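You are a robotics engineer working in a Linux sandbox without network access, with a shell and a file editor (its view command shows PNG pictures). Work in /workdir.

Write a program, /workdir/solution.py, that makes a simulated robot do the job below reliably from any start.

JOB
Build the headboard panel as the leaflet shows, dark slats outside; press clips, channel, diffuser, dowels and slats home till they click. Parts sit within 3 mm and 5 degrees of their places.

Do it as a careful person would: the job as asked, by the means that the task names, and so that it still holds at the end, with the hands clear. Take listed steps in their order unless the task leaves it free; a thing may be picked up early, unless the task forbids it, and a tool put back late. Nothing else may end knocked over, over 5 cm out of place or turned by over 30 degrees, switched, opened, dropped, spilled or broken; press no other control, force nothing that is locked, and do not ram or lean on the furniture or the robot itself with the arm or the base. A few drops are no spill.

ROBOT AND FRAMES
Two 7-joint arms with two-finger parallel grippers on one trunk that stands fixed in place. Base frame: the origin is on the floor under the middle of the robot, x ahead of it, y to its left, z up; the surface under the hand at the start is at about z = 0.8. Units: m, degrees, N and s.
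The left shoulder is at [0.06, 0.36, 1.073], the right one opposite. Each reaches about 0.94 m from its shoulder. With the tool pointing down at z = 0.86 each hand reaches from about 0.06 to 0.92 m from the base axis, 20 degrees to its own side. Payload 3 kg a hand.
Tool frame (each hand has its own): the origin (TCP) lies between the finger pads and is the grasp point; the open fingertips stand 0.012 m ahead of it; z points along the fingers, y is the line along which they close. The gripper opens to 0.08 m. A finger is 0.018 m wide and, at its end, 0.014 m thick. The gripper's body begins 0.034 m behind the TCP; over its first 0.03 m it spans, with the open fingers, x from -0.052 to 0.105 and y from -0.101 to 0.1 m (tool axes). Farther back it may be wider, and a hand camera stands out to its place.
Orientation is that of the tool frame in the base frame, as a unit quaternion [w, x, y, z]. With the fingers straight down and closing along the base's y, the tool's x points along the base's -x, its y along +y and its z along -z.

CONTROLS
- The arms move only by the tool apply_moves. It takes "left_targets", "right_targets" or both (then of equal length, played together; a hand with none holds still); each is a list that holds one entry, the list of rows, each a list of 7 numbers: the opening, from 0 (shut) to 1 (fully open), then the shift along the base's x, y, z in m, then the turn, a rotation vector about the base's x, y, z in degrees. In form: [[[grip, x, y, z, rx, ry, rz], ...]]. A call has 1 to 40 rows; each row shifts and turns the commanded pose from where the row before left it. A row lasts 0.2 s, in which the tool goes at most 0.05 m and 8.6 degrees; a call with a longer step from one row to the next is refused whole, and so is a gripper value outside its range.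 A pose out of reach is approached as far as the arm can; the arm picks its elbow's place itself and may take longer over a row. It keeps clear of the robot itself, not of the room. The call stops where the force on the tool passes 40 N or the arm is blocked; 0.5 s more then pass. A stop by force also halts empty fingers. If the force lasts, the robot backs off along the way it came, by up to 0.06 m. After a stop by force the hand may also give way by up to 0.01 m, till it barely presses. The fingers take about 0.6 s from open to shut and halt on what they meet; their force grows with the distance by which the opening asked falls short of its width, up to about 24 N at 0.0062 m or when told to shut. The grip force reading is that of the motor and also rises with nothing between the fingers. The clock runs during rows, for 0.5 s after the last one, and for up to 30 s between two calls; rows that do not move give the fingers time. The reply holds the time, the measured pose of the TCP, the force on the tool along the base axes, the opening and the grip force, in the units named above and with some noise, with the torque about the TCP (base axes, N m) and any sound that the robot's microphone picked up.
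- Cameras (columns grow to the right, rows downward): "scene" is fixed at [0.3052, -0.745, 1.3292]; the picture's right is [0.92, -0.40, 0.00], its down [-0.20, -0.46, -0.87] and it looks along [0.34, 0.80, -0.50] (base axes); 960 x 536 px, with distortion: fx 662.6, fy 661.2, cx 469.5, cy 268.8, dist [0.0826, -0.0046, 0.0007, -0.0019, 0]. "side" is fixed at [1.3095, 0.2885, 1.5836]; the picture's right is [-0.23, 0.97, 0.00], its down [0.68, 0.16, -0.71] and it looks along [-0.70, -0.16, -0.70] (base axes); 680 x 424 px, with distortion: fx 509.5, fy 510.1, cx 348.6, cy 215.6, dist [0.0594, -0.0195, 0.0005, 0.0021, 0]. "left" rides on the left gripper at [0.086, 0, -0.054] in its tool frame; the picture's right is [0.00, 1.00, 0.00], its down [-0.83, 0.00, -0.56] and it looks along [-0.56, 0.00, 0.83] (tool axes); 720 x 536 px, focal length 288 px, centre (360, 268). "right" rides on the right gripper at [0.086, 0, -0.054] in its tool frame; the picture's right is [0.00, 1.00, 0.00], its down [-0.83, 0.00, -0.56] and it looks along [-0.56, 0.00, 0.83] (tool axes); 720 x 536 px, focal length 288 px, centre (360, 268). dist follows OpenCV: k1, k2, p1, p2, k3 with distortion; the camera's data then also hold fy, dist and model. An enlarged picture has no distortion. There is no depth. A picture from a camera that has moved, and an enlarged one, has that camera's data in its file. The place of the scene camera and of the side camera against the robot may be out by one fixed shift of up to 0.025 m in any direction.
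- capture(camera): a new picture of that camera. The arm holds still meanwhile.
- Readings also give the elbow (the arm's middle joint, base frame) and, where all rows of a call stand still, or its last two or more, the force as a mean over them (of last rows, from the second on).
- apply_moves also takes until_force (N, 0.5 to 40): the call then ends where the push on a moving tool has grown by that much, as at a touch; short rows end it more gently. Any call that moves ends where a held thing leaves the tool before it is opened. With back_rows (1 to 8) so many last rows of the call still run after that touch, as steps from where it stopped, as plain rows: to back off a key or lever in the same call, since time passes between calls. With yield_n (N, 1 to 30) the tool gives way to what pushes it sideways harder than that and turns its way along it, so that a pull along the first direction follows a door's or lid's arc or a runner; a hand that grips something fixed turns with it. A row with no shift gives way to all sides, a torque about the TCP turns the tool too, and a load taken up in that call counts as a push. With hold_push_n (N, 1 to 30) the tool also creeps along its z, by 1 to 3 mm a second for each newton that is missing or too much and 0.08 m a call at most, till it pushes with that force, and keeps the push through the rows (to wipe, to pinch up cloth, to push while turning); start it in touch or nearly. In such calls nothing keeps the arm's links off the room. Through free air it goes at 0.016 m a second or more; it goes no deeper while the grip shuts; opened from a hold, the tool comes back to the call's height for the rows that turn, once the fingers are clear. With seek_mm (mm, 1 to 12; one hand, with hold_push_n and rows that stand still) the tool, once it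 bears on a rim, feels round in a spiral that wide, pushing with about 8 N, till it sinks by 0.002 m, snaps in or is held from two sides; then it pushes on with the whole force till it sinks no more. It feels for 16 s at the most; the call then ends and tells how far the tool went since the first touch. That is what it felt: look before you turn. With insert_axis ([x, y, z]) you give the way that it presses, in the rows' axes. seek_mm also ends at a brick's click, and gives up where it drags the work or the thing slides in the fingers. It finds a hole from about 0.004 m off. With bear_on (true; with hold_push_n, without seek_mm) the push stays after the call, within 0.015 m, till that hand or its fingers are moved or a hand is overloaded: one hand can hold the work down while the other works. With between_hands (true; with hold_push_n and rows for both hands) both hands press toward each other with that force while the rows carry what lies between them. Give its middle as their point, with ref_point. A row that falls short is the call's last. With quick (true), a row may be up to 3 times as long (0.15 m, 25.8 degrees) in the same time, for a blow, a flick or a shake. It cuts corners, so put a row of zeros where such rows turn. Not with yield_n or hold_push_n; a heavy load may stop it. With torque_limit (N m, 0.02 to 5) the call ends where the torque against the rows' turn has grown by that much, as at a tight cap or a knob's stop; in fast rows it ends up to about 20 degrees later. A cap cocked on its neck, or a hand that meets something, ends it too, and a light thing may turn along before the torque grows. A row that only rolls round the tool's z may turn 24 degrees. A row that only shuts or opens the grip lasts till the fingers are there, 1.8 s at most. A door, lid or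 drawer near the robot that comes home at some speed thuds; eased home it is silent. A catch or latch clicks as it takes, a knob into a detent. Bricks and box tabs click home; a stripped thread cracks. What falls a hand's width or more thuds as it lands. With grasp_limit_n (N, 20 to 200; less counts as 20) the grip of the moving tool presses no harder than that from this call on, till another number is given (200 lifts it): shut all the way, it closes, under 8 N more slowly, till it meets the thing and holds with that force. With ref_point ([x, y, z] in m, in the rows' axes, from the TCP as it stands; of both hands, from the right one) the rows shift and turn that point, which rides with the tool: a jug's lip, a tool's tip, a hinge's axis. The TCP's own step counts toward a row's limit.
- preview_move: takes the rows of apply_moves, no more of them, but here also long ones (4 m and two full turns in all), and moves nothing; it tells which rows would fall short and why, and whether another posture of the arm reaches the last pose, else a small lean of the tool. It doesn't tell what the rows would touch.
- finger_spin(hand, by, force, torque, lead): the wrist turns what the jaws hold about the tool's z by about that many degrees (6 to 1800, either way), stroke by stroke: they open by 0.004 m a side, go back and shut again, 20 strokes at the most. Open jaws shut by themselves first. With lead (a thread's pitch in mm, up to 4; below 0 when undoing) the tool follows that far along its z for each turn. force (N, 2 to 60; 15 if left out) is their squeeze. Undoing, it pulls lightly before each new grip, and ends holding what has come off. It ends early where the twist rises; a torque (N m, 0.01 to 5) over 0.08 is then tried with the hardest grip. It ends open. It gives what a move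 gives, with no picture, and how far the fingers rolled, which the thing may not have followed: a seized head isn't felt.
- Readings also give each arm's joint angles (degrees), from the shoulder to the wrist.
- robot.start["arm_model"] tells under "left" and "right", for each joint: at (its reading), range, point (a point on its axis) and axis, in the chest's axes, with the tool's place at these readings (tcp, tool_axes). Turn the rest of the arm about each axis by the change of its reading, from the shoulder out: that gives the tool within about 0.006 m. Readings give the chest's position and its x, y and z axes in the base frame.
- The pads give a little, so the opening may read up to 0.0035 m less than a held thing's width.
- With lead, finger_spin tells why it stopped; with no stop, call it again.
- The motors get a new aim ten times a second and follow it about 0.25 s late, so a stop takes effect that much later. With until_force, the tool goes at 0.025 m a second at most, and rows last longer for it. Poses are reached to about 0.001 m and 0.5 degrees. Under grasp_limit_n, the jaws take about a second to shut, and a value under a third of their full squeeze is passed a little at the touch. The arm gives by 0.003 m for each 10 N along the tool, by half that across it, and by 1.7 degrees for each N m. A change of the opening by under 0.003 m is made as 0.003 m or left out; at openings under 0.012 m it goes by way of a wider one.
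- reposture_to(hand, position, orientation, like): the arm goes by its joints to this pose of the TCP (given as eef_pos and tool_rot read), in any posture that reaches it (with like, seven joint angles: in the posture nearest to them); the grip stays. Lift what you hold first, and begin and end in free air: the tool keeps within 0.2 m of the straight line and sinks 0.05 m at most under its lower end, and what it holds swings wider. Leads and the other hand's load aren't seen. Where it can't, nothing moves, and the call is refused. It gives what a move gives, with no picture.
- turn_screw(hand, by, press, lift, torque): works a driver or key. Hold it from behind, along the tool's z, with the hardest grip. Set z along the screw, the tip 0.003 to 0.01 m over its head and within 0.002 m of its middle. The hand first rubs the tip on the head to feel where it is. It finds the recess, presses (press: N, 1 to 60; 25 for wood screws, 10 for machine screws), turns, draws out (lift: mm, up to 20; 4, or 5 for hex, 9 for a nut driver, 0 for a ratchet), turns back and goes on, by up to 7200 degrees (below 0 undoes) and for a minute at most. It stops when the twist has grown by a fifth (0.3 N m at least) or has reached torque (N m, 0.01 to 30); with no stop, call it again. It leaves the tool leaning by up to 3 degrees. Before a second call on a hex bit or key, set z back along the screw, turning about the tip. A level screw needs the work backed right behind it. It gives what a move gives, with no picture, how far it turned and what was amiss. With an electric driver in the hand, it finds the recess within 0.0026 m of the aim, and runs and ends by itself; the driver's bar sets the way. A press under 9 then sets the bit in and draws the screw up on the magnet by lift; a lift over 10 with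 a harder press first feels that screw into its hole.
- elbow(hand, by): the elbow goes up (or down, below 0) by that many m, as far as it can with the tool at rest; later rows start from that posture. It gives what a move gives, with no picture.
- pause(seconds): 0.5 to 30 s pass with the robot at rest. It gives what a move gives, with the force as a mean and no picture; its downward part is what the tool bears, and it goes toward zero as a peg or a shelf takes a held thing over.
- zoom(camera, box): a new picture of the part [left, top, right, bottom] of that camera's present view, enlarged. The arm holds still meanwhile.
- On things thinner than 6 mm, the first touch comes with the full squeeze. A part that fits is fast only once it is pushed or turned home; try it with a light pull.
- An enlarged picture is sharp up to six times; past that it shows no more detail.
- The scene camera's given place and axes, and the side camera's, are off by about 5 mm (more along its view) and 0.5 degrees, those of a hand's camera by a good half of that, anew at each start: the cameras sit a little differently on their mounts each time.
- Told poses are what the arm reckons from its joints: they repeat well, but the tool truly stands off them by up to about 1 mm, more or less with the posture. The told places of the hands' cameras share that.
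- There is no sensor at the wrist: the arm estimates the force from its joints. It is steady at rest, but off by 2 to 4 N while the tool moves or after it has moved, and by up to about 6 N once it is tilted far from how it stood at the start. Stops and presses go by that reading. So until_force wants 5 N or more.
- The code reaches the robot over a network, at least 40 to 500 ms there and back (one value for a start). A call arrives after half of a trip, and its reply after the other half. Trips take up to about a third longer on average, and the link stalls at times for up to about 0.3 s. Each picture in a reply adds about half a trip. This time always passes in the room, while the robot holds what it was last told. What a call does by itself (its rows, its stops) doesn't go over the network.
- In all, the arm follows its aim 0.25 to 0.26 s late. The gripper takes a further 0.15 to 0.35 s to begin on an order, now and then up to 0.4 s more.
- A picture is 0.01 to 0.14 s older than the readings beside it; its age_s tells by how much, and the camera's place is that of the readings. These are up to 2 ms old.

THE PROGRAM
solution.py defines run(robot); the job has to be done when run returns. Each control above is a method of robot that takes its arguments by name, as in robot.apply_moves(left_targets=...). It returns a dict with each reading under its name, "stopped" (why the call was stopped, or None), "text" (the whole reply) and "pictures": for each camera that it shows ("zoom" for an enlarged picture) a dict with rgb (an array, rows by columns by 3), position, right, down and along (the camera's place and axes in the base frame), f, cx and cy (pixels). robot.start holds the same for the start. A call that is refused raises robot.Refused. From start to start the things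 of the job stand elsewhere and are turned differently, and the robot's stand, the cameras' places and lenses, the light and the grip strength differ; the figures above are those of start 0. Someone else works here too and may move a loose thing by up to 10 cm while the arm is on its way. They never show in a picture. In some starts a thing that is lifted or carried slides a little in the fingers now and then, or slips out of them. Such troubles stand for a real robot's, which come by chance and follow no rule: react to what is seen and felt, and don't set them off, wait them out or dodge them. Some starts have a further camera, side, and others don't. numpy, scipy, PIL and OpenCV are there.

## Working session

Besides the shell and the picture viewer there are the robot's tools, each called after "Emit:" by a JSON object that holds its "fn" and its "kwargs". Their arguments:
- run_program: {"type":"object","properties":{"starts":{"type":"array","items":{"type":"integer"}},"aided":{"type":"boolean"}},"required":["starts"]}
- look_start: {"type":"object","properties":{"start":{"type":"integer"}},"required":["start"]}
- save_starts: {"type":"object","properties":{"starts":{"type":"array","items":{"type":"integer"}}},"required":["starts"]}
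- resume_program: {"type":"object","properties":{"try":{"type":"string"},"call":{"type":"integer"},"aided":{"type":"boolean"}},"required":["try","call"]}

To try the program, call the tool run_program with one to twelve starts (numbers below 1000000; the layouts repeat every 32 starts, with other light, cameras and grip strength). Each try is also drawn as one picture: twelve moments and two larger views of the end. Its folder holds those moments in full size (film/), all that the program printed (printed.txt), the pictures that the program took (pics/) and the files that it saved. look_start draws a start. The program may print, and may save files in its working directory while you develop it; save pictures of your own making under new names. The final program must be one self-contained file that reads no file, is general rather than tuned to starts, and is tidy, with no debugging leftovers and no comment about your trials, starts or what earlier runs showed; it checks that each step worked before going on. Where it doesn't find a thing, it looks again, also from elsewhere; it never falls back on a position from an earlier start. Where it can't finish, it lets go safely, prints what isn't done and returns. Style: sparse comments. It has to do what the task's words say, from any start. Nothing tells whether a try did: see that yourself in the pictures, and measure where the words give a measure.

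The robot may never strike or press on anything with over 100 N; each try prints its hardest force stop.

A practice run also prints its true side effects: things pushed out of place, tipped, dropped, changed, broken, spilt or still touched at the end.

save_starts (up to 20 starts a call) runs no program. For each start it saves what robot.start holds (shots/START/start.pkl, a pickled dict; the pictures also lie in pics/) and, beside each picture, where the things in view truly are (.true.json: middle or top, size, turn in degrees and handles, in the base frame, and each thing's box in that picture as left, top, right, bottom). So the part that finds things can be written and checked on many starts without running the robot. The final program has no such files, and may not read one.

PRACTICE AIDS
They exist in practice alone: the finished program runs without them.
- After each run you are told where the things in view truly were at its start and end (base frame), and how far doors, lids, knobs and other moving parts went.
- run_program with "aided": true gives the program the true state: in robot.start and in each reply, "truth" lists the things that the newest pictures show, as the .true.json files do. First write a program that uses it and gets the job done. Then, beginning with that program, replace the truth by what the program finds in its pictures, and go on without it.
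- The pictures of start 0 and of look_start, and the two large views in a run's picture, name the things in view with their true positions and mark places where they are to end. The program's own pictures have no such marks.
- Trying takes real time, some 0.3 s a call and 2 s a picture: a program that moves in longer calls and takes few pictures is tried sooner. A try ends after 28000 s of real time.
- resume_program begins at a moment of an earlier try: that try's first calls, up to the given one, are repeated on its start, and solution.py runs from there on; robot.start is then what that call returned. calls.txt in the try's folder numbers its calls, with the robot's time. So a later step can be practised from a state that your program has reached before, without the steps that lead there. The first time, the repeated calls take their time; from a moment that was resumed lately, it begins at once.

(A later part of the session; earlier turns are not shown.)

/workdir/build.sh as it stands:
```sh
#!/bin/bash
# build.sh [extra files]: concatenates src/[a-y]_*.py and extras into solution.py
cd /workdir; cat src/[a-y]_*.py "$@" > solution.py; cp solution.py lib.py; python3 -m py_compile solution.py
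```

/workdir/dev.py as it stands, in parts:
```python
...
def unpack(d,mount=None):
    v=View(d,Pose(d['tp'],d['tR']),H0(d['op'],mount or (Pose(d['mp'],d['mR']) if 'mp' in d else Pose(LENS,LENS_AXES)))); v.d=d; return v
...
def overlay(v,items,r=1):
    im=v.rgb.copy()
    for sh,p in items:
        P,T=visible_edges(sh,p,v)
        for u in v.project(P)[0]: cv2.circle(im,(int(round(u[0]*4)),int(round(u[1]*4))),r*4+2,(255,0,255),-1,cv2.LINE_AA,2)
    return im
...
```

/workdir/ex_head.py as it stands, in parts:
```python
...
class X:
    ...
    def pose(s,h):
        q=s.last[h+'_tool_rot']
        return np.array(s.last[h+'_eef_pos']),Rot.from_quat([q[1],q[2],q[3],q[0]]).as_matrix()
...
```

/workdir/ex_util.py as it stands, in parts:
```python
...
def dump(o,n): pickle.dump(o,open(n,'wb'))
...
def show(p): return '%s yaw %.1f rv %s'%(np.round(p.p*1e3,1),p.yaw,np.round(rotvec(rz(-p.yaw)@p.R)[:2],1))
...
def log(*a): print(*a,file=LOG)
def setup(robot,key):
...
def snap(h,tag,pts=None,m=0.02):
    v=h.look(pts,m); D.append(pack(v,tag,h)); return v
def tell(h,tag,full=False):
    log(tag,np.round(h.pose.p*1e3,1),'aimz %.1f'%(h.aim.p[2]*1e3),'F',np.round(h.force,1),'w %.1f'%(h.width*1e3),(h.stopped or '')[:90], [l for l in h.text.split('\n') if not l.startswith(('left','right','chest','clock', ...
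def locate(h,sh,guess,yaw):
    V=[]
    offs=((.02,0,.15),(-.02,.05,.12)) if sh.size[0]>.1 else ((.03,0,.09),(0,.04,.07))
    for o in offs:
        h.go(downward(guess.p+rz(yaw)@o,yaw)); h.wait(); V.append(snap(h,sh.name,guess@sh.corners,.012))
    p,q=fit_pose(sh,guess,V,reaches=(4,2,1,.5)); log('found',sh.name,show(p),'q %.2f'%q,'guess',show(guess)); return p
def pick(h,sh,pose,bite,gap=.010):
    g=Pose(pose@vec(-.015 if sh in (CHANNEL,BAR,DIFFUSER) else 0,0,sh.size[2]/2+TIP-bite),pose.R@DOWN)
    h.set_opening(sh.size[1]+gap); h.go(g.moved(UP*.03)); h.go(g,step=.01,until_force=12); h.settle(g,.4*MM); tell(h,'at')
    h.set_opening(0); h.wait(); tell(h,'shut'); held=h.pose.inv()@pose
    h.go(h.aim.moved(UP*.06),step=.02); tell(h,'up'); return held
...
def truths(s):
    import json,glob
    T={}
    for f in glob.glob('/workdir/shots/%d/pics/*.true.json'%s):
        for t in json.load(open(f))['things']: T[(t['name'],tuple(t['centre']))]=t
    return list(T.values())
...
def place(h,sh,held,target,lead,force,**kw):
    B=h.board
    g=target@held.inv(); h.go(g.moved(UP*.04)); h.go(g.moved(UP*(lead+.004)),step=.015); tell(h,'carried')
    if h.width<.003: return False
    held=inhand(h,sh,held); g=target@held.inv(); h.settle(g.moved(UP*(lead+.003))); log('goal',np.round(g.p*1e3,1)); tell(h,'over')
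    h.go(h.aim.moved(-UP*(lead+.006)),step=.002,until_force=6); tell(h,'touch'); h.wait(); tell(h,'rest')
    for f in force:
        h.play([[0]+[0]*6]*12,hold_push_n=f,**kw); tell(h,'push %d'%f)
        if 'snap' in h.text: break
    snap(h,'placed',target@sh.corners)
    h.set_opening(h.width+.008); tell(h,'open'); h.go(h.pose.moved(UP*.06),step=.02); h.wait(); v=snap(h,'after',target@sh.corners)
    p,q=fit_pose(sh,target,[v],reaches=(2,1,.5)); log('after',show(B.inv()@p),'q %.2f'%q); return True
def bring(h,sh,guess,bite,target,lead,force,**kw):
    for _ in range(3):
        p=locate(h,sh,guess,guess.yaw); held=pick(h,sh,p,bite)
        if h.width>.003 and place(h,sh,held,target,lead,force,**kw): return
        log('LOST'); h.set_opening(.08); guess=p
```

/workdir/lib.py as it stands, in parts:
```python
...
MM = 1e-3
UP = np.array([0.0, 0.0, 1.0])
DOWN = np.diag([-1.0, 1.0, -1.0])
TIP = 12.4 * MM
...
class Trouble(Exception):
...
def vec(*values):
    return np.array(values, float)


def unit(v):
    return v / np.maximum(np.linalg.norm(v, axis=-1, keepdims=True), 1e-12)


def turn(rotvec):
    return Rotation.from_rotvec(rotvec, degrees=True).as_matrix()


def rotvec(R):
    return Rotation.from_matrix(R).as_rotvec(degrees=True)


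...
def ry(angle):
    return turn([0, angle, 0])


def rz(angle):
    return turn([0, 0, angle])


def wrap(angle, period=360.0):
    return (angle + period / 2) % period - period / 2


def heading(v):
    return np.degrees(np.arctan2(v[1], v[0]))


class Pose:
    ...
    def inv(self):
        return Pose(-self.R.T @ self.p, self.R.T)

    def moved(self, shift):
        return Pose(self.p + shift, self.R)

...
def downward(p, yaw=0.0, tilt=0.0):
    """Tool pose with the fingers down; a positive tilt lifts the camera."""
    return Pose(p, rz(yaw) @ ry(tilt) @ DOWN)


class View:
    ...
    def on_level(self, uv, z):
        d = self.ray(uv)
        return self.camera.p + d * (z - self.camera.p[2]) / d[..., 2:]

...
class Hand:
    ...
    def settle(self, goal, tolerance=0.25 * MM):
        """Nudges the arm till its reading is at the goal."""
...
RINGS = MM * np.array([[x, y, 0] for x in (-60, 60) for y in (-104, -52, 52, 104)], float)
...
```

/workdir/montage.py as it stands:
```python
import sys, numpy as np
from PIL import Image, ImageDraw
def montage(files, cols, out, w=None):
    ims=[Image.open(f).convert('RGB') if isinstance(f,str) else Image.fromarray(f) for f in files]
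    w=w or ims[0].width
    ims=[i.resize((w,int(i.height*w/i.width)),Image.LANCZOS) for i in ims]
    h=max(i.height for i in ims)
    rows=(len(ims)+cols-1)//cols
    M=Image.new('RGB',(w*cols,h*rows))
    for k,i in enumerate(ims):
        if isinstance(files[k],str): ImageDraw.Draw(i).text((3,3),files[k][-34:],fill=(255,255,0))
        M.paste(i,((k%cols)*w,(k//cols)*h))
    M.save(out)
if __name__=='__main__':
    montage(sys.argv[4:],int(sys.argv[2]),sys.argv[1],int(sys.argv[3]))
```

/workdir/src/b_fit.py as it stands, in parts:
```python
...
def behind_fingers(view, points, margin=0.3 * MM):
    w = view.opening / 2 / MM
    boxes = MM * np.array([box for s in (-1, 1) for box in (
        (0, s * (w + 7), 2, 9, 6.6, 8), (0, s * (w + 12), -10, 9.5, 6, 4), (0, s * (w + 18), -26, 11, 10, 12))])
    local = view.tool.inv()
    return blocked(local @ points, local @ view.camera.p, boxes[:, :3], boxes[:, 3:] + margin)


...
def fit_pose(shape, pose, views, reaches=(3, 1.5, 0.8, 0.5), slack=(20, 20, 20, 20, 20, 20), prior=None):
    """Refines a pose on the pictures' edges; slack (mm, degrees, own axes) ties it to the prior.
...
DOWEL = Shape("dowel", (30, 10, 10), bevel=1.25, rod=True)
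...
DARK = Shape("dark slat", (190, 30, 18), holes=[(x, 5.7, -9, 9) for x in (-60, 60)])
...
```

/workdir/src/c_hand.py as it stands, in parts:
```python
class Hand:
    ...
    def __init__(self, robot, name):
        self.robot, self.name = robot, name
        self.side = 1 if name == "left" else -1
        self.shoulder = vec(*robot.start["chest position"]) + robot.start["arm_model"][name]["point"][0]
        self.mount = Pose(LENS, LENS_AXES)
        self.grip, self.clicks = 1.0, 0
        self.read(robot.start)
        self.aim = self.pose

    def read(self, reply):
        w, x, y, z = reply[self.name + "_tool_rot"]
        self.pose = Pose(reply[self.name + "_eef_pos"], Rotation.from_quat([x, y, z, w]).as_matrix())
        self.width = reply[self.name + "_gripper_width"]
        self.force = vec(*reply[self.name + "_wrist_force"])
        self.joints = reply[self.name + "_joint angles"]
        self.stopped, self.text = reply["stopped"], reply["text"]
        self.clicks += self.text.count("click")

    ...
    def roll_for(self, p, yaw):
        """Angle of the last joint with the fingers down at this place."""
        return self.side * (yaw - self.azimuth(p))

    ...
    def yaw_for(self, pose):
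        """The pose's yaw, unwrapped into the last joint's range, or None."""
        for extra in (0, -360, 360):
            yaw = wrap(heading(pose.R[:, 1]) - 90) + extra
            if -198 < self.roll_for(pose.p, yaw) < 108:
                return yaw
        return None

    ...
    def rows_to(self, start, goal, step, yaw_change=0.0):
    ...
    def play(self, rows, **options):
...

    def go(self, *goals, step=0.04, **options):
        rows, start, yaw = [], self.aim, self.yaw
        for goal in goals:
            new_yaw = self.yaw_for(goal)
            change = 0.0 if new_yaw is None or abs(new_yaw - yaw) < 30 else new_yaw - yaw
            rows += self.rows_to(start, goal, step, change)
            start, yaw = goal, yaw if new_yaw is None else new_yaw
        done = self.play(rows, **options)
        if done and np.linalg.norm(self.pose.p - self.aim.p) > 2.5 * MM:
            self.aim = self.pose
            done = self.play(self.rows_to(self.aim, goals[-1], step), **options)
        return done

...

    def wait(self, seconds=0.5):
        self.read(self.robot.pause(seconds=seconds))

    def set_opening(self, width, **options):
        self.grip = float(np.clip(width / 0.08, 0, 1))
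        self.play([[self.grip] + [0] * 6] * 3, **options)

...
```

View /workdir/m.png

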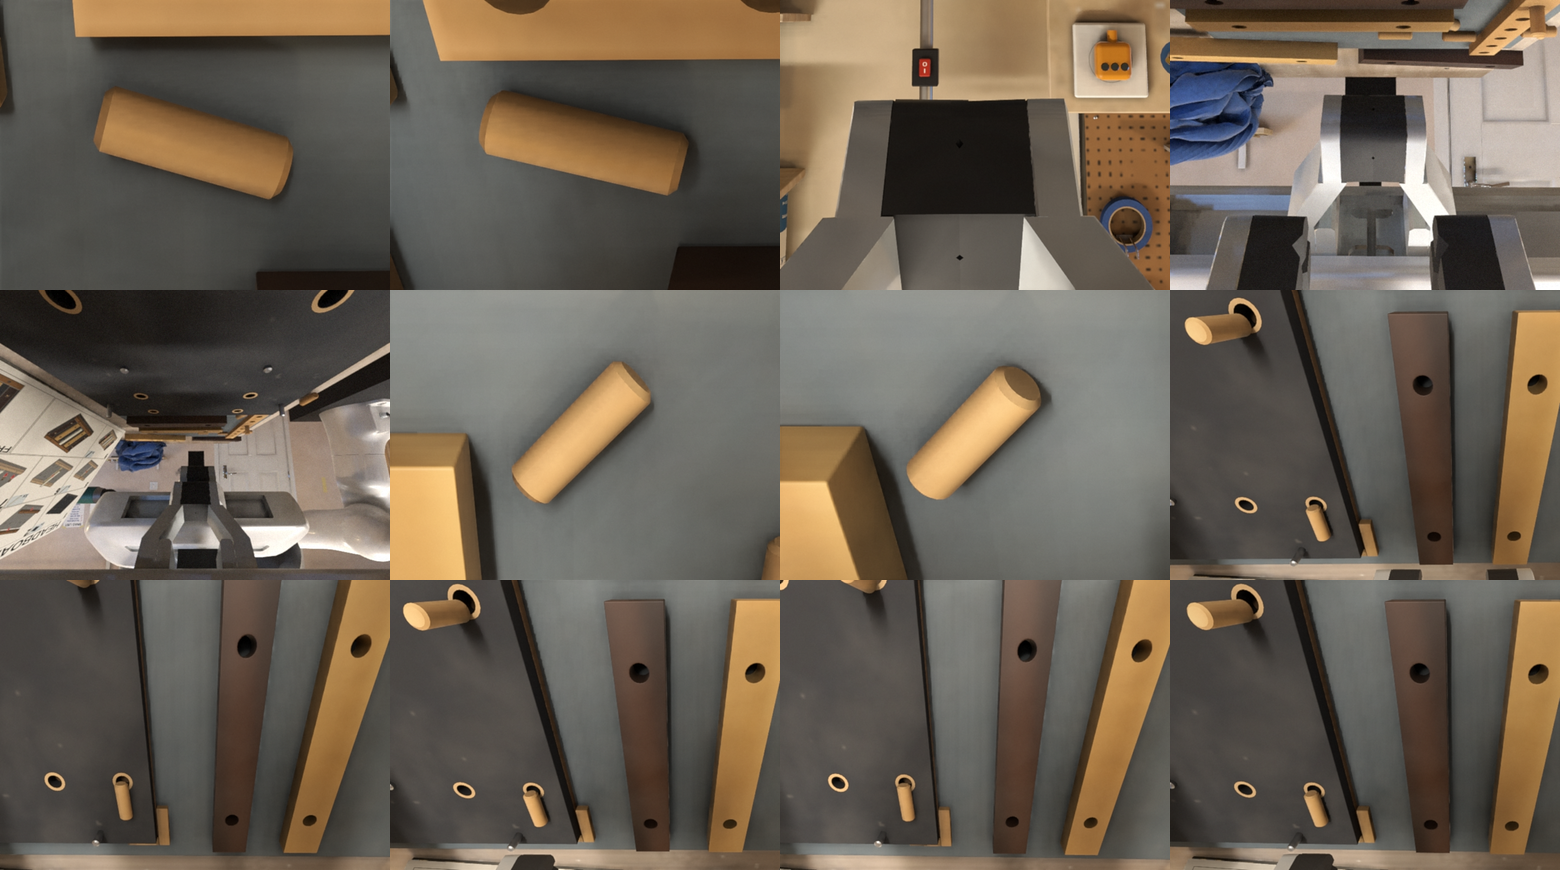

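```bash
cd /workdir
python3 - <<'E'
import pickle,numpy as np
s=pickle.load(open('shots/2/start.pkl','rb')); m=s['arm_model']
print(m.keys())
for k in ('left','right'):
    print(k); 
    for a,b in m[k].items(): print(' ',a,b)
print([k for k in s.keys()])
for i in range(16):
    s=pickle.load(open(f'shots/{i}/start.pkl','rb')); print(i,s['chest position'],s['arm_model']['left']['point'][0],s['left_eef_pos'],s['right_eef_pos'],list(s['pictures']))
E
python3 -c "
from dev import *
o=[]
for s in (0,2):
    D=pickle.load(open(f'runs/006_start{s}/D.pkl','rb')); D=[d for d in D if d['tag']=='survey']; print([(d['hand'],np.round(d['tp'],2).tolist()) for d in D]); o+=[d['rgb'] for d in D]
montage(o[:12],4,'m.png',390)"
```

```text
dict_keys(['left', 'right'])
left
  at [2.73, -12.67, 5.82, 131.01, 1.46, 61.66, 7.68]
  range [[-164.0, 164.0], [-99.0, 99.0], [-164.0, 164.0], [6.0, 174.0], [-164.0, 164.0], [-33.0, 179.0], [-209.0, 119.0]]
  point [[0.06, 0.36, 0.0], [0.06, 0.36, 0.0], [-0.0092, 0.3633, 0.3083], [0.0703, 0.3511, 0.3263], [0.4437, 0.2984, 0.2163], [0.4437, 0.2984, 0.2163], [0.5308, 0.2866, 0.1092]]
  axis [[0.0, 0.0, -1.0], [0.0476, 0.9989, 0.0], [0.2191, -0.0104, -0.9756], [0.1462, 0.989, 0.0223], [-0.8717, 0.1182, 0.4755], [0.1343, 0.9909, -0.0002], [0.0008, 0.0, 1.0]]
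  slides [False, False, False, False, False, False, False]
  tcp [0.5307, 0.2866, 0.0092]
  tool_axes [[-1.0, 0.0005, 0.0008], [0.0005, 1.0, 0.0], [-0.0008, 0.0, -1.0]]
right
  at [18.28, -1.82, 5.61, 116.23, 0.22, 65.55, 23.76]
  range [[-164.0, 164.0], [-99.0, 99.0], [-164.0, 164.0], [6.0, 174.0], [-164.0, 164.0], [-33.0, 179.0], [-209.0, 119.0]]
  point [[0.06, -0.36, 0.0], [0.06, -0.36, 0.0], [0.0505, -0.3631, 0.3158], [0.1259, -0.3297, 0.3184], [0.4769, -0.1746, 0.2348], [0.4769, -0.1746, 0.2348], [0.5574, -0.139, 0.1279]]
  axis [[0.0, 0.0, 1.0], [-0.3137, 0.9495, 0.0], [-0.0301, -0.01, 0.9995], [-0.405, 0.9143, -0.0031], [0.8331, 0.3676, -0.4134], [-0.4035, 0.915, 0.0005], [0.0003, 0.0007, -1.0]]
  slides [False, False, False, False, False, False, False]
  tcp [0.5574, -0.1389, 0.0279]
  tool_axes [[-1.0, -0.0006, -0.0003], [-0.0006, 1.0, 0.0007], [0.0003, 0.0007, -1.0]]
['stopped', 'text', 'clock', 'left_eef_pos', 'left_tool_rot', 'left_wrist_force', 'left_wrist_torque', 'left_gripper_width', 'left_grasp_force', 'left_joint angles', 'left_elbow', 'right_eef_pos', 'right_tool_rot', 'right_wrist_force', 'right_wrist_torque', 'right_gripper_width', 'right_grasp_force', 'right_joint angles', 'right_elbow', 'chest position', 'chest axes', 'pictures', 'arm_model']
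0 [0.0, -0.0, 1.0729] [0.06, 0.36, 0.0] [0.5817, 0.3545, 1.0749] [0.5302, -0.1752, 1.1229] ['scene', 'right', 'left', 'side']
1 [0.0, -0.0003, 1.0728] [0.06, 0.36, 0.0] [0.5253, 0.2507, 1.1241] [0.575, -0.2895, 1.1374] ['scene', 'right', 'left', 'side']
2 [0.0001, -0.0001, 1.0731] [0.06, 0.36, 0.0] [0.5307, 0.2867, 1.0822] [0.5575, -0.1388, 1.101] ['scene', 'right', 'left', 'side']
3 [0.0, 0.0001, 1.0728] [0.06, 0.36, 0.0] [0.4835, 0.2727, 1.1116] [0.5796, -0.0643, 1.1489] ['scene', 'right', 'left', 'side']
4 [-0.0001, -0.0002, 1.073] [0.06, 0.36, 0.0] [0.5158, 0.1275, 1.052] [0.6309, -0.264, 1.0737] ['scene', 'right', 'left', 'side']
5 [-0.0001, 0.0001, 1.0729] [0.06, 0.36, 0.0] [0.6172, 0.2998, 1.0689] [0.4923, -0.1781, 1.1556] ['scene', 'right', 'left', 'side']
6 [-0.0, 0.0001, 1.0731] [0.06, 0.36, 0.0] [0.4837, 0.2818, 1.052] [0.6383, -0.2315, 1.1221] ['scene', 'right', 'left', 'side']
7 [-0.0, -0.0, 1.0729] [0.06, 0.36, 0.0] [0.4953, 0.2319, 1.0984] [0.6061, -0.2572, 1.0699] ['scene', 'right', 'left', 'side']
8 [0.0001, -0.0001, 1.073] [0.06, 0.36, 0.0] [0.5731, 0.2426, 1.12] [0.6342, -0.2624, 1.0707] ['scene', 'right', 'left', 'side']
9 [-0.0001, -0.0, 1.073] [0.06, 0.36, 0.0] [0.4766, 0.2156, 1.1571] [0.5594, -0.1473, 1.1028] ['scene', 'right', 'left', 'side']
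10 [0.0001, -0.0, 1.0732] [0.06, 0.36, 0.0] [0.5503, 0.413, 1.0592] [0.6509, -0.1724, 1.1244] ['scene', 'right', 'left', 'side']
11 [-0.0001, -0.0002, 1.0731] [0.06, 0.36, 0.0] [0.5274, 0.3384, 1.112] [0.5174, -0.1211, 1.1398] ['scene', 'right', 'left', 'side']
12 [0.0001, 0.0, 1.0729] [0.06, 0.36, 0.0] [0.5566, 0.3747, 1.1413] [0.6288, -0.1545, 1.1507] ['scene', 'right', 'left', 'side']
13 [0.0001, 0.0, 1.0729] [0.06, 0.36, 0.0] [0.4926, 0.3093, 1.1453] [0.5605, -0.1054, 1.0969] ['scene', 'right', 'left', 'side']
14 [-0.0, 0.0, 1.073] [0.06, 0.36, 0.0] [0.6374, 0.2247, 1.0631] [0.6328, -0.2378, 1.049] ['scene', 'right', 'left', 'side']
15 [-0.0001, -0.0001, 1.0728] [0.06, 0.36, 0.0] [0.5436, 0.4192, 1.0788] [0.4066, -0.0538, 1.1101] ['scene', 'right', 'left', 'side']
[('right', [0.6, -0.15, 1.03]), ('right', [0.74, -0.17, 1.03]), ('right', [0.66, -0.33, 1.03]), ('left', [0.6, 0.29, 1.02]), ('left', [0.74, 0.31, 1.02]), ('left', [0.74, 0.5, 1.02]), ('left', [0.6, 0.48, 1.02])]
[('right', [0.45, -0.2, 1.02]), ('right', [0.59, -0.22, 1.02]), ('right', [0.51, -0.38, 1.02]), ('left', [0.44, 0.24, 1.03]), ('left', [0.58, 0.26, 1.03]), ('left', [0.58, 0.45, 1.03]), ('left', [0.44, 0.43, 1.03])]
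```

View /workdir/m.png

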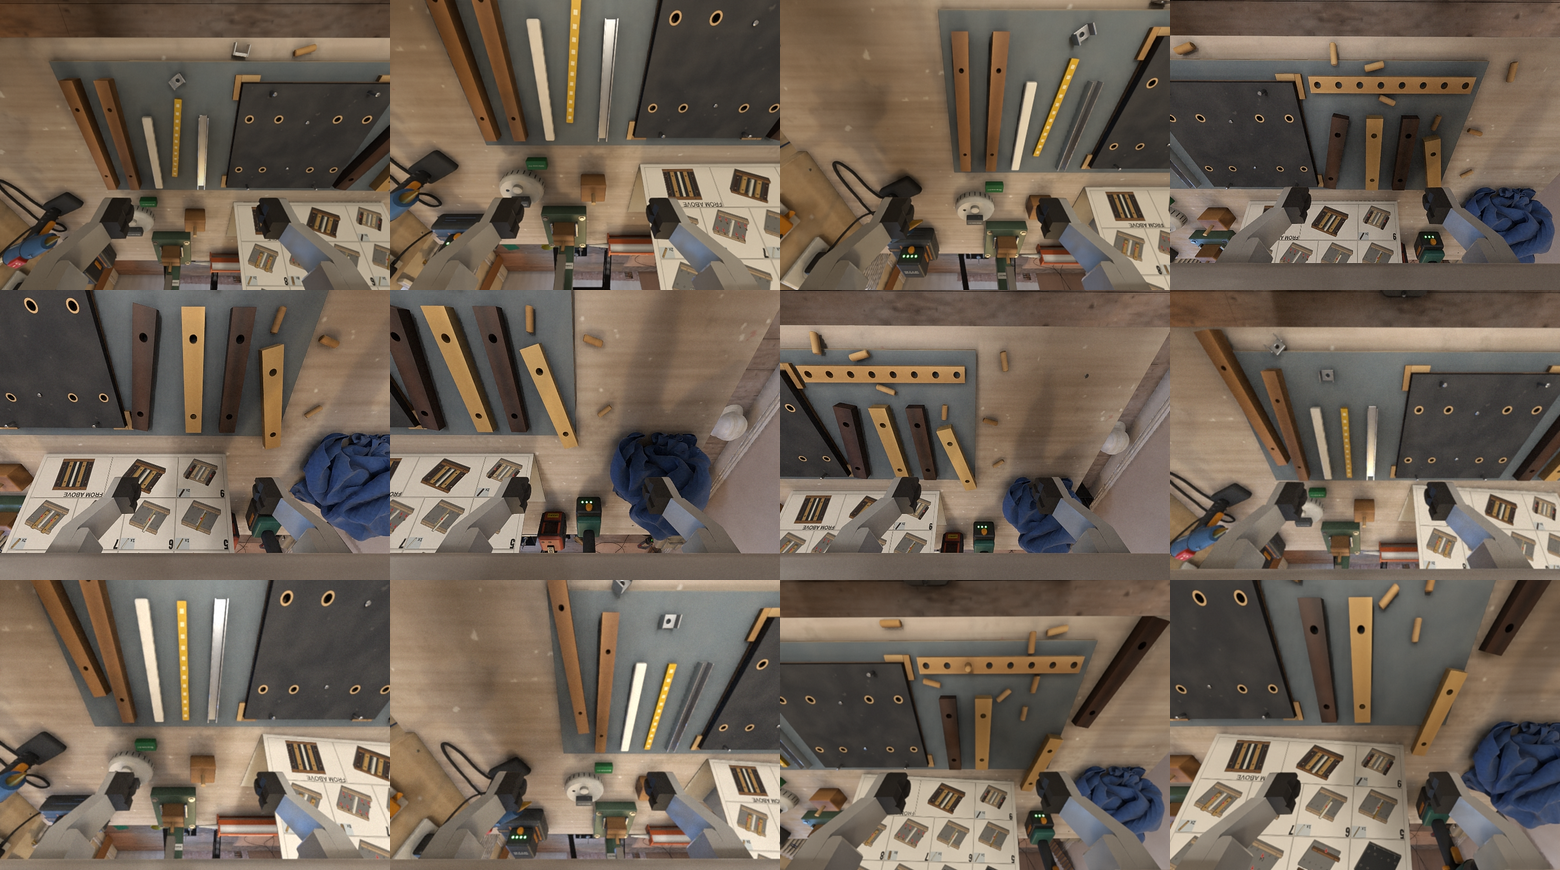

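```bash
cd /workdir; cat > kin.py <<'E'
from dev import *
S=pickle.load(open('shots/2/start.pkl','rb'))
class Chain:
    def __init__(s,n):
        m=S['arm_model'][n]; c=vec(*S['chest position']); s.at=vec(*m['at']); s.lim=np.array(m['range']); s.pts=np.array(m['point'])+c; s.ax=unit(np.array(m['axis'])); s.tool=Pose(m['tcp']+c,np.array(m['tool_axes']).T)
    def fk(s,q):
        P=Pose([0,0,0]); pts=[];ax=[]
        for p,a,d in zip(s.pts,s.ax,q-s.at):
            pts.append(P@p); ax.append(P.R@a); R=turn(a*d); P=P@Pose(p-R@p,R)
        T=P@s.tool; ax=np.array(ax); s.last=np.array(pts); return T,np.c_[np.cross(ax,T.p-np.array(pts)),ax].T
    def ik(s,g,like):
        like=vec(*like); q=like.copy()
        for _ in range(150):
            T,J=s.fk(q); e=np.r_[g.p-T.p,np.radians(rotvec(g.R@T.R.T))]; Ji=J.T@np.linalg.inv(J@J.T+1e-5*np.eye(6))
            q=q+np.clip(np.degrees(Ji@e)*.5+.2*(np.eye(7)-Ji@J)@(like-q),-10,10)
        return q,np.linalg.norm(e),np.linalg.svd(J)[1][-1]
if __name__=='__main__':
    C=Chain('right')
    for p in ((.56,-.1),(.56,0),(.56,.1),(.62,-.1),(.62,.1),(.69,.1)):
        g=downward([p[0],p[1]-.06,.98],90,-45); az=heading(g.p-C.pts[0])
        d=downward([p[0],p[1]-.06,.98],0); qd=C.ik(d,[az,15,0,120,0,45,az])[0]
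        print(p,'down',np.round(qd))
        for like in ([az,15,0,120,70,50,-110],[az+15,20,-20,120,75,55,-110],[az-30,35,40,125,0,10,-60]):
            q,e,sv=C.ik(g,like); print('   ',np.round(q),'%.4f sv %.3f'%(e,sv),'elbow',C.last[3])
        q=C.ik(g,[az,15,0,120,70,50,-110])[0]
        print('    path',[np.round((C.fk(qd+(q-qd)*t)[0].p-d.p)*1e3).tolist() for t in (.25,.5,.75)])
E
python3 kin.py
```

```text
(0.56, -0.1) down [ 22.   5.  -0. 127.  -0.  48.  22.]
    [  17.    5.   -5.  131.   61.   53. -122.] 0.0000 sv 0.222 elbow [ 0.17 -0.34  1.38]
    [  35.    5.  -24.  131.   63.   54. -123.] 0.0000 sv 0.198 elbow [ 0.17 -0.33  1.38]
    [-72.  46.  85. 136.  -3.  30. -79.] 0.0000 sv 0.162 elbow [ 0.21 -0.55  1.29]
    path [[-9.0, -1.0, -8.0], [-13.0, 0.0, -10.0], [-10.0, 1.0, -7.0]]
(0.56, 0) down [ 31.  12.  -0. 117.  -0.  51.  31.]
    [  27.    9.   -4.  127.   66.   46. -116.] 0.0000 sv 0.217 elbow [ 0.18 -0.3   1.37]
    [  45.   10.  -23.  126.   69.   48. -117.] 0.0000 sv 0.202 elbow [ 0.17 -0.29  1.37]
    [-54.  43.  80. 132.   1.  23. -75.] 0.0000 sv 0.157 elbow [ 0.26 -0.49  1.29]
    path [[-11.0, 4.0, -6.0], [-14.0, 7.0, -7.0], [-10.0, 6.0, -4.0]]
(0.56, 0.1) down [ 39.  21.  -0. 104.  -0.  55.  39.]
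    [  37.   16.   -4.  118.   69.   40. -110.] 0.0000 sv 0.200 elbow [ 0.2  -0.26  1.35]
    [  54.   17.  -23.  118.   74.   45. -111.] 0.0000 sv 0.201 elbow [ 0.18 -0.24  1.35]
    [-33.  40.  71. 124.   7.  18. -72.] 0.0000 sv 0.154 elbow [ 0.29 -0.42  1.3 ]
    path [[-13.0, 10.0, -4.0], [-16.0, 16.0, -3.0], [-11.0, 13.0, -1.0]]
(0.62, -0.1) down [ 20.  14.  -0. 115.  -0.  52.  20.]
    [  15.   14.   -5.  120.   59.   56. -120.] 0.0000 sv 0.208 elbow [ 0.21 -0.33  1.36]
    [  32.   15.  -24.  119.   63.   59. -121.] 0.0000 sv 0.196 elbow [ 0.21 -0.31  1.36]
    [-60.  43.  76. 124.   5.  35. -86.] 0.0000 sv 0.159 elbow [ 0.25 -0.52  1.29]
    path [[-9.0, -1.0, -8.0], [-13.0, 1.0, -11.0], [-10.0, 2.0, -8.0]]
(0.62, 0.1) down [36. 29. -0. 91. -0. 60. 36.]
    [  34.   24.   -5.  107.   65.   45. -107.] 0.0000 sv 0.186 elbow [ 0.23 -0.25  1.33]
    [  49.   25.  -23.  106.   72.   50. -109.] 0.0000 sv 0.185 elbow [ 0.22 -0.23  1.33]
    [-25.  42.  62. 112.  10.  25. -75.] 0.0000 sv 0.155 elbow [ 0.31 -0.4   1.28]
    path [[-13.0, 10.0, -5.0], [-16.0, 16.0, -5.0], [-11.0, 13.0, -2.0]]
(0.69, 0.1) down [32. 42.  0. 71. -0. 68. 32.]
    [  30.   34.   -5.   91.   61.   50. -103.] 0.0000 sv 0.159 elbow [ 0.27 -0.24  1.29]
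    [  43.   36.  -22.   90.   70.   56. -105.] 0.0000 sv 0.158 elbow [ 0.26 -0.21  1.29]
    [-16.  48.  54.  95.   9.  34. -76.] 0.0000 sv 0.144 elbow [ 0.33 -0.37  1.25]
    path [[-12.0, 12.0, -6.0], [-15.0, 18.0, -6.0], [-11.0, 14.0, -3.0]]
```

```bash
cd /workdir; python3 - <<'E'
s=open('src/c_hand.py').read()
s=s.replace('''self.grip, self.clicks = 1.0, 0''','''self.grip, self.snaps = 1.0, 0''')
s=s.replace('''self.clicks += self.text.count("click")''','''self.snaps += "snap" in self.text or "click" in self.text''')
s=s.replace('''self.stopped, self.text = reply["stopped"], reply["text"]''','''self.stopped, self.text = reply["stopped"], reply["text"]''')
i=s.index('    def go(self'); j=s.index('    def wait(self')
s=s[:i]+'''    def go(self, *goals, step=0.045, **options):
        """Moves along straight lines; tells whether the last goal was reached."""
        rows, start, yaw = [], self.aim, self.yaw
        for goal in goals:
            new_yaw = self.yaw_for(goal)
            change = 0.0 if new_yaw is None or abs(new_yaw - yaw) < 30 else new_yaw - yaw
            rows += self.rows_to(start, goal, step, change)
            start, yaw = goal, yaw if new_yaw is None else new_yaw
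        if not self.play(rows, **options):
            return False
        if self.gap(goals[-1]) > 2.5 * MM:
            self.aim = self.pose
            self.play(self.rows_to(self.aim, goals[-1], 4 * MM), until_force=8)
        return self.gap(goals[-1]) < 4 * MM

    def gap(self, goal):
        return np.linalg.norm(self.pose.p - goal.p)

    def feel(self, goal, step=3 * MM, force=7):
        """Moves slowly and stops at a touch; tells whether the way was free."""
        return self.play(self.rows_to(self.aim, goal, step), until_force=force)

    def settle(self, goal, tolerance=0.25 * MM):
        """Nudges the arm till its reading is at the goal."""
        for _ in range(6):
            gap, twist = goal.p - self.pose.p, rotvec(goal.R @ self.pose.R.T)
            if np.linalg.norm(gap * [1, 1, 0.5]) < tolerance and np.linalg.norm(twist) < tolerance / MM * 1.2:
                break
            if self.gap(goal) > 4 * MM or np.linalg.norm(self.aim.p - self.pose.p) > 4 * MM:
                break
            if not self.play([[self.grip, *gap * 0.7, *twist * 0.6]], until_force=9):
                break

    def push(self, force, rows=8, **options):
        """Presses along the fingers; tells whether something snapped in."""
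        before = self.snaps
        self.play([[self.grip] + [0] * 6] * rows, hold_push_n=force, **options)
        self.aim = self.pose
        return self.snaps > before

    def repose(self, goal, leaning=False):
        """Goes to the pose by the joints, with the elbow up."""
        azimuth = -self.side * self.azimuth(goal.p)
        wrist = [65, 48, azimuth - 140] if leaning else [0, 50, self.roll_for(goal.p, self.yaw_for(goal))]
        x, y, z, w = Rotation.from_matrix(goal.R).as_quat()
        self.read(self.robot.reposture_to(hand=self.name, position=goal.p.tolist(), orientation=[w, x, y, z],
                                          like=[float(v) for v in (azimuth, 15, 0, 120, *wrist)]))
        self.aim = goal if self.gap(goal) < 2 * MM else self.pose

'''+s[j:]
open('src/c_hand.py','w').write(s)
s=open('src/b_fit.py').read()
s=s.replace("(0, s * (w + 18), -26, 11, 10, 12))])","(0, s * (w + 18), -26, 11, 10, 12))]\n                          + [(0, 0, -70, 30, 101, 36)])")
open('src/b_fit.py','w').write(s)
E
cat > ex4.py <<'E'
def run(robot):
  try:
    L,R=setup(robot,'2'); T=truths(2)
    for h in (L,R): h.go(downward([.45,h.side*.42,1.05]))
    dow=[t for t in T if 'dowel' in t['name']]
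    AX=np.array([[0,0,1],[0,1,0],[-1,0,0]]).T
    def dshow(p): return '%s axis %s'%(np.round(p.p*1e3,1),np.round(p.R[:,0],3))
    def rod_in_hand(h,held):
        h.wait(); v=snap(h,'held dowel',h.pose@held@DOWEL.corners,.008)
        p,q=fit_pose(DOWEL,v.tool@held,[v],reaches=(2,1,.5),slack=(3,1,3,.01,5,1)); n=v.tool.inv()@p; log('held',dshow(held),'->',dshow(n),'q %.2f'%q); return n
    def insert(h,held,ring,tests,final):
        B=h.board; R0=DOWN; g=Pose(B@ring-R0@held.p,R0)
        h.go(g.moved(UP*.05),g.moved(UP*.019),step=.03); rod_in_hand(h,held); log('goal',np.round(g.p*1e3,1))
        for off,kw in tests:
            o=vec(*off,0)*MM; h.go(g.moved(o+UP*.018),step=.01); h.settle(g.moved(o+UP*.018)); h.feel(h.aim.moved(-UP*.022),.002,6); tell(h,'touch %s'%(off,))
            if kw is not None and h.pose.p[2]>g.p[2]+.003: h.push(8,**kw); tell(h,'  then %s'%kw)
            if (off,kw)!=tests[-1]: h.go(h.pose.moved(UP*(g.p[2]+.018-h.pose.p[2])),step=.01)
        ok=False
        for f in final:
            ok=h.push(f); tell(h,'push %d'%f)
            if ok: break
        h.set_opening(.02); h.go(h.pose.moved(UP*.025),step=.02); h.wait(); v=snap(h,'after',B@ring,.025)
        p,q=fit_pose(DOWEL,B@Pose(ring,ry(90)),[v],reaches=(2,1,.5),slack=(5,.3,.3,.01,2,2)); log('after',dshow(B.inv()@p),'q %.2f'%q)
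        if not ok:
            h.set_opening(0); g=downward(B@ring+UP*(.015+TIP)); h.go(g.moved(UP*.006)); h.feel(g.moved(-UP*.002),.002,6); tell(h,'top')
            for f in (8,12,16,20,25,30):
                ok=h.push(f); tell(h,'top push %d'%f)
                if ok: break
            h.go(h.pose.moved(UP*.03))
        h.go(h.pose.moved(UP*.05),downward([.45,h.side*.42,1.05]))
    for k,ring,tests,final in ((0,3,[((0,0),None),((1,0),None),((0,1.5),None),((-2,0),{}),((0,0),None)],[8,12,16,20]),
                               (1,7,[((-1.5,1.5),dict(yield_n=3)),((2.5,0),dict(seek_mm=4)),((0,0),None)],[]),(6,2,[((0,-2.5),dict(seek_mm=4))],[16])):
        t=dow[k]; h=L
        if k==6: t=dow[4]
        yaw=wrap(t['yaw']+90,180); p=locate(h,DOWEL,Pose(t['centre'],rz(yaw)),0)
        yaw=wrap(p.yaw,180); g=downward(p.p+rz(yaw)@vec(-.012,0,.0089),yaw)
        h.set_opening(.018); h.go(g.moved(UP*.025)); 
        if not h.feel(g): tell(h,'BLOCKED'); h.go(g.moved(UP*.1)); continue
        h.settle(g,.4*MM); h.set_opening(0); tell(h,'Shut')
        held=Pose((h.pose.inv()@p).p*[1,0,1]); h.go(h.aim.moved(UP*.05),step=.02)
        meet=vec(0.04,0,.085)
        G=downward([0,0,0],-90,-45); G=Pose(L.board@meet-G.R@held.p,G.R); up=G.moved(vec(0,.03,.04))
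        h.go(downward(up.p,0)); h.repose(up,True); log(h.text[:14],h.joints); h.go(G); h.settle(G); tell(h,'presented'); log(h.joints); rod_in_hand(h,held)
        rod=R.board@L.board.inv()@h.pose@held
        Q=downward([0,0,0],90,-45); Q=Pose(rod.p-Q.R[:,2]*(TIP+.003),Q.R); back=Q.moved(-Q.R[:,2]*.08)
        R.set_opening(.024); R.go(downward(back.p+[0,-.05,0])); R.repose(back,True); log(R.text[:14],R.joints); R.go(Q.moved(-Q.R[:,2]*.022),step=.02); tell(R,'near'); R.wait()
        v=snap(R,'offer',rod@DOWEL.corners,.02); p,q=fit_pose(DOWEL,rod,[v],reaches=(2,1,.5),slack=(1,1,1,.01,1,1)); log('offer',dshow(rod),dshow(p),'%.2f'%q)
        R.feel(Q); R.settle(Q); R.set_opening(0); tell(R,'Shut'); tell(L,'giver'); log(R.joints)
        held=Pose((R.pose.inv()@rod).p*[1,0,1],AX)
        L.set_opening(.022); L.go(L.aim.moved(-L.aim.R[:,2]*.06),step=.03); L.repose(downward(L.aim.p+[0,.08,.02])); L.go(downward([.45,.42,1.05])); log(L.joints)
        R.go(R.aim.moved(UP*.04)); R.repose(downward(R.aim.p)); log(R.joints); tell(R,'taken')
        if R.width>.003: insert(R,held,RINGS[ring],tests,final)
        else: R.go(downward([.45,-.42,1.05]))
    bring(L,DARK,Pose([.575,.171,.818]),.011,L.board@Pose([0,.104,.009]),.016,[8,12,16,20,25,30])
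  finally: dump(D,'D.pkl')
E
python3 - <<'E'
s=open('/workdir/ex_util.py').read()
s=s.replace("h.go(g.moved(UP*.03)); h.go(g,step=.01,until_force=12); h.settle(g,.4*MM); tell(h,'at')","h.go(g.moved(UP*.025))\n    if not h.feel(g): raise Trouble('blocked')\n    h.settle(g,.4*MM); tell(h,'at')")
s=s.replace("h.go(h.aim.moved(-UP*(lead+.006)),step=.002,until_force=6)","h.feel(h.aim.moved(-UP*(lead+.006)),.002,6)")
s=s.replace("h.play([[0]+[0]*6]*12,hold_push_n=f,**kw)","h.push(f,**kw)")
s=s.replace("'clock','stopped'","'clock','stopped','stops so'")
open('/workdir/ex_util.py','w').write(s)
E
python3 - <<'E'
from dev import *
D=pickle.load(open('runs/011_start2/D.pkl','rb')); V=[unpack(d) for d in D if d['tag']=='dark slat'][:2]
for y in (.165,.17,.175): p,q=fit_pose(DARK,Pose([.575,y,.818]),V,reaches=(4,2,1,.5)); print(show(p),q)
E
./build.sh ex_util.py ex4.py
```

```text
[574.5 166.3 820.1] yaw 0.9 rv [ 1.7 -1.5] 0.13716197233109237
[574.8 168.5 818.9] yaw 0.1 rv [-11.2  -0.1] 0.16796927946069745
[574.7 174.  812.7] yaw -0.2 rv [-9.  -3.5] 0.14344019411119843
```

```bash
cd /workdir; python3 - <<'E'
from dev import *
D=pickle.load(open('runs/011_start2/D.pkl','rb')); V=[unpack(d) for d in D if d['tag']=='dark slat'][:2]
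print([ (np.round(v.on_level(vec(*u),.827)*1e3,1)) for v,u in ((V[0],(461,172)),(V[0],(488,456)))])
o=[]
for y in (.18,.185,.19): p,q=fit_pose(DARK,Pose([.575,y,.818]),V,reaches=(4,2,1,.5)); print(show(p),q)
p,q=fit_pose(DARK,Pose([.575,.185,.818]),V,reaches=(4,2,1,.5))
montage([overlay(v,[(DARK,p)]) for v in V],2,'m.png',720)
E
```

```text
[array([525.4, 190.6, 827. ]), array([637.9, 213.2, 827. ])]
[574.8 180.3 816.4] yaw -0.2 rv [3.2 0.2] 0.2512734451568377
[574.7 187.7 818.6] yaw 0.6 rv [-9.2  0.6] 0.3626345275048881
[574.7 190.4 817.3] yaw -0.0 rv [0.4 0.3] 0.7535061905585819
```

View /workdir/m.png

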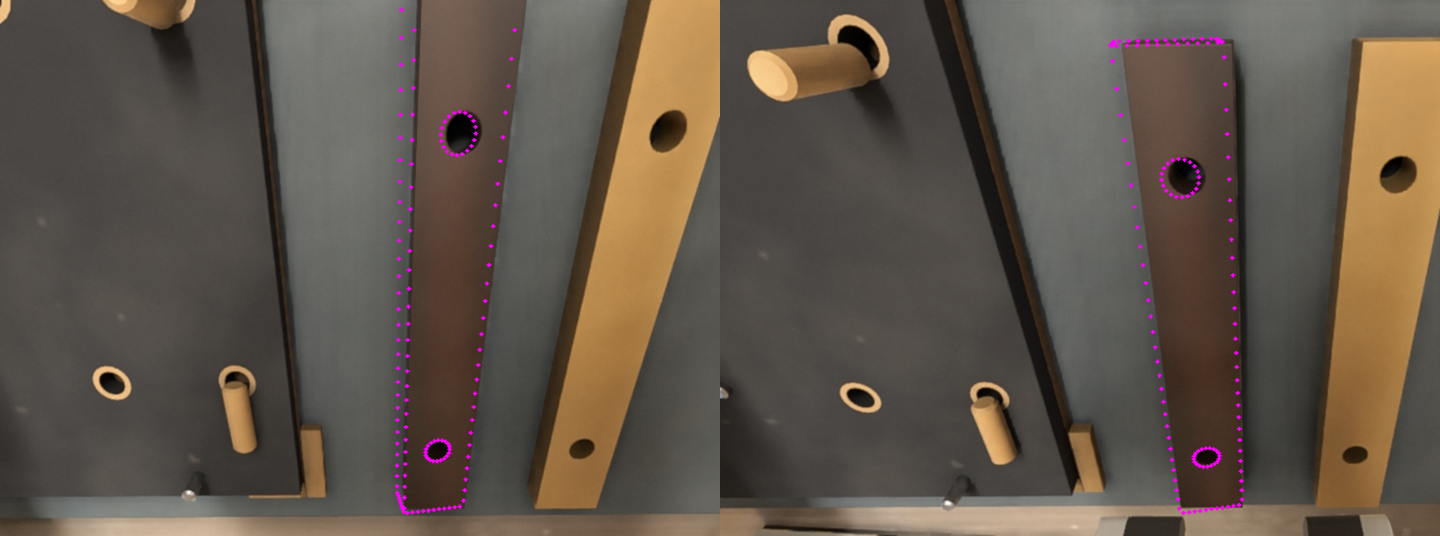

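```bash
cd /workdir; sed -i 's/\.575,\.171,\.818/.575,.190,.818/' ex4.py; ./build.sh ex_util.py ex4.py
```

```text
(no output)
```

Emit:
{"fn": "run_program", "kwargs": {"starts": [2], "aided": true}}

```text
start 2: the program ran to its end; ended at 314 s after 230 calls; force stops 0; side effects: none; picture: runs/012_start2/film.png
truly, at the start (base frame, m): oak edge rail middle [0.54, -0.345, 0.82], turned 0.0 degrees; oak edge rail middle [0.488, -0.398, 0.82], turned 8.0 degrees; yellow diode bar middle [0.575, -0.237, 0.813], turned -90.0 degrees; steel channel clip middle [0.382, -0.331, 0.814], turned 133.0 degrees; steel channel clip middle [0.425, -0.26, 0.817], turned -90.0 degrees; aluminium light channel middle [0.575, -0.185, 0.816], turned -90.0 degrees; opal diffuser middle [0.575, -0.289, 0.815], turned -90.0 degrees; slat dowel middle [0.479, 0.292, 0.814], turned 46.0 degrees; slat dowel middle [0.517, 0.336, 0.814], turned -91.0 degrees; slat dowel middle [0.459, 0.345, 0.814], turned -94.0 degrees; slat dowel middle [0.393, 0.327, 0.814], turned -85.0 degrees; slat dowel middle [0.378, 0.364, 0.805], turned -168.0 degrees; slat dowel middle [0.425, 0.229, 0.824], turned -90.0 degrees; slat dowel middle [0.455, 0.165, 0.814], turned -17.0 degrees; slat dowel middle [0.368, 0.116, 0.805], turned 1.0 degrees; pale oak slat middle [0.667, 0.396, 0.818], turned 81.0 degrees
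truly, at the end (base frame, m): oak edge rail middle [0.54, -0.345, 0.82], turned 0.0 degrees; oak edge rail middle [0.488, -0.398, 0.82], turned 8.0 degrees; yellow diode bar middle [0.575, -0.237, 0.813], turned -90.0 degrees; steel channel clip middle [0.382, -0.331, 0.814], turned 134.0 degrees; steel channel clip middle [0.425, -0.26, 0.817], turned -90.0 degrees; aluminium light channel middle [0.575, -0.185, 0.816], turned -90.0 degrees; opal diffuser middle [0.575, -0.289, 0.815], turned -90.0 degrees; slat dowel middle [0.483, 0.104, 0.836], turned -15.0 degrees; slat dowel middle [0.602, 0.104, 0.837], turned 16.0 degrees; slat dowel middle [0.459, 0.345, 0.814], turned -95.0 degrees; slat dowel middle [0.393, 0.327, 0.814], turned -85.0 degrees; slat dowel middle [0.378, 0.364, 0.805], turned -168.0 degrees; slat dowel middle [0.425, 0.229, 0.824], turned -90.0 degrees; slat dowel middle [0.455, 0.165, 0.814], turned -17.0 degrees; slat dowel middle [0.368, 0.116, 0.805], turned 1.0 degrees; pale oak slat middle [0.667, 0.396, 0.818], turned 81.0 degrees
```

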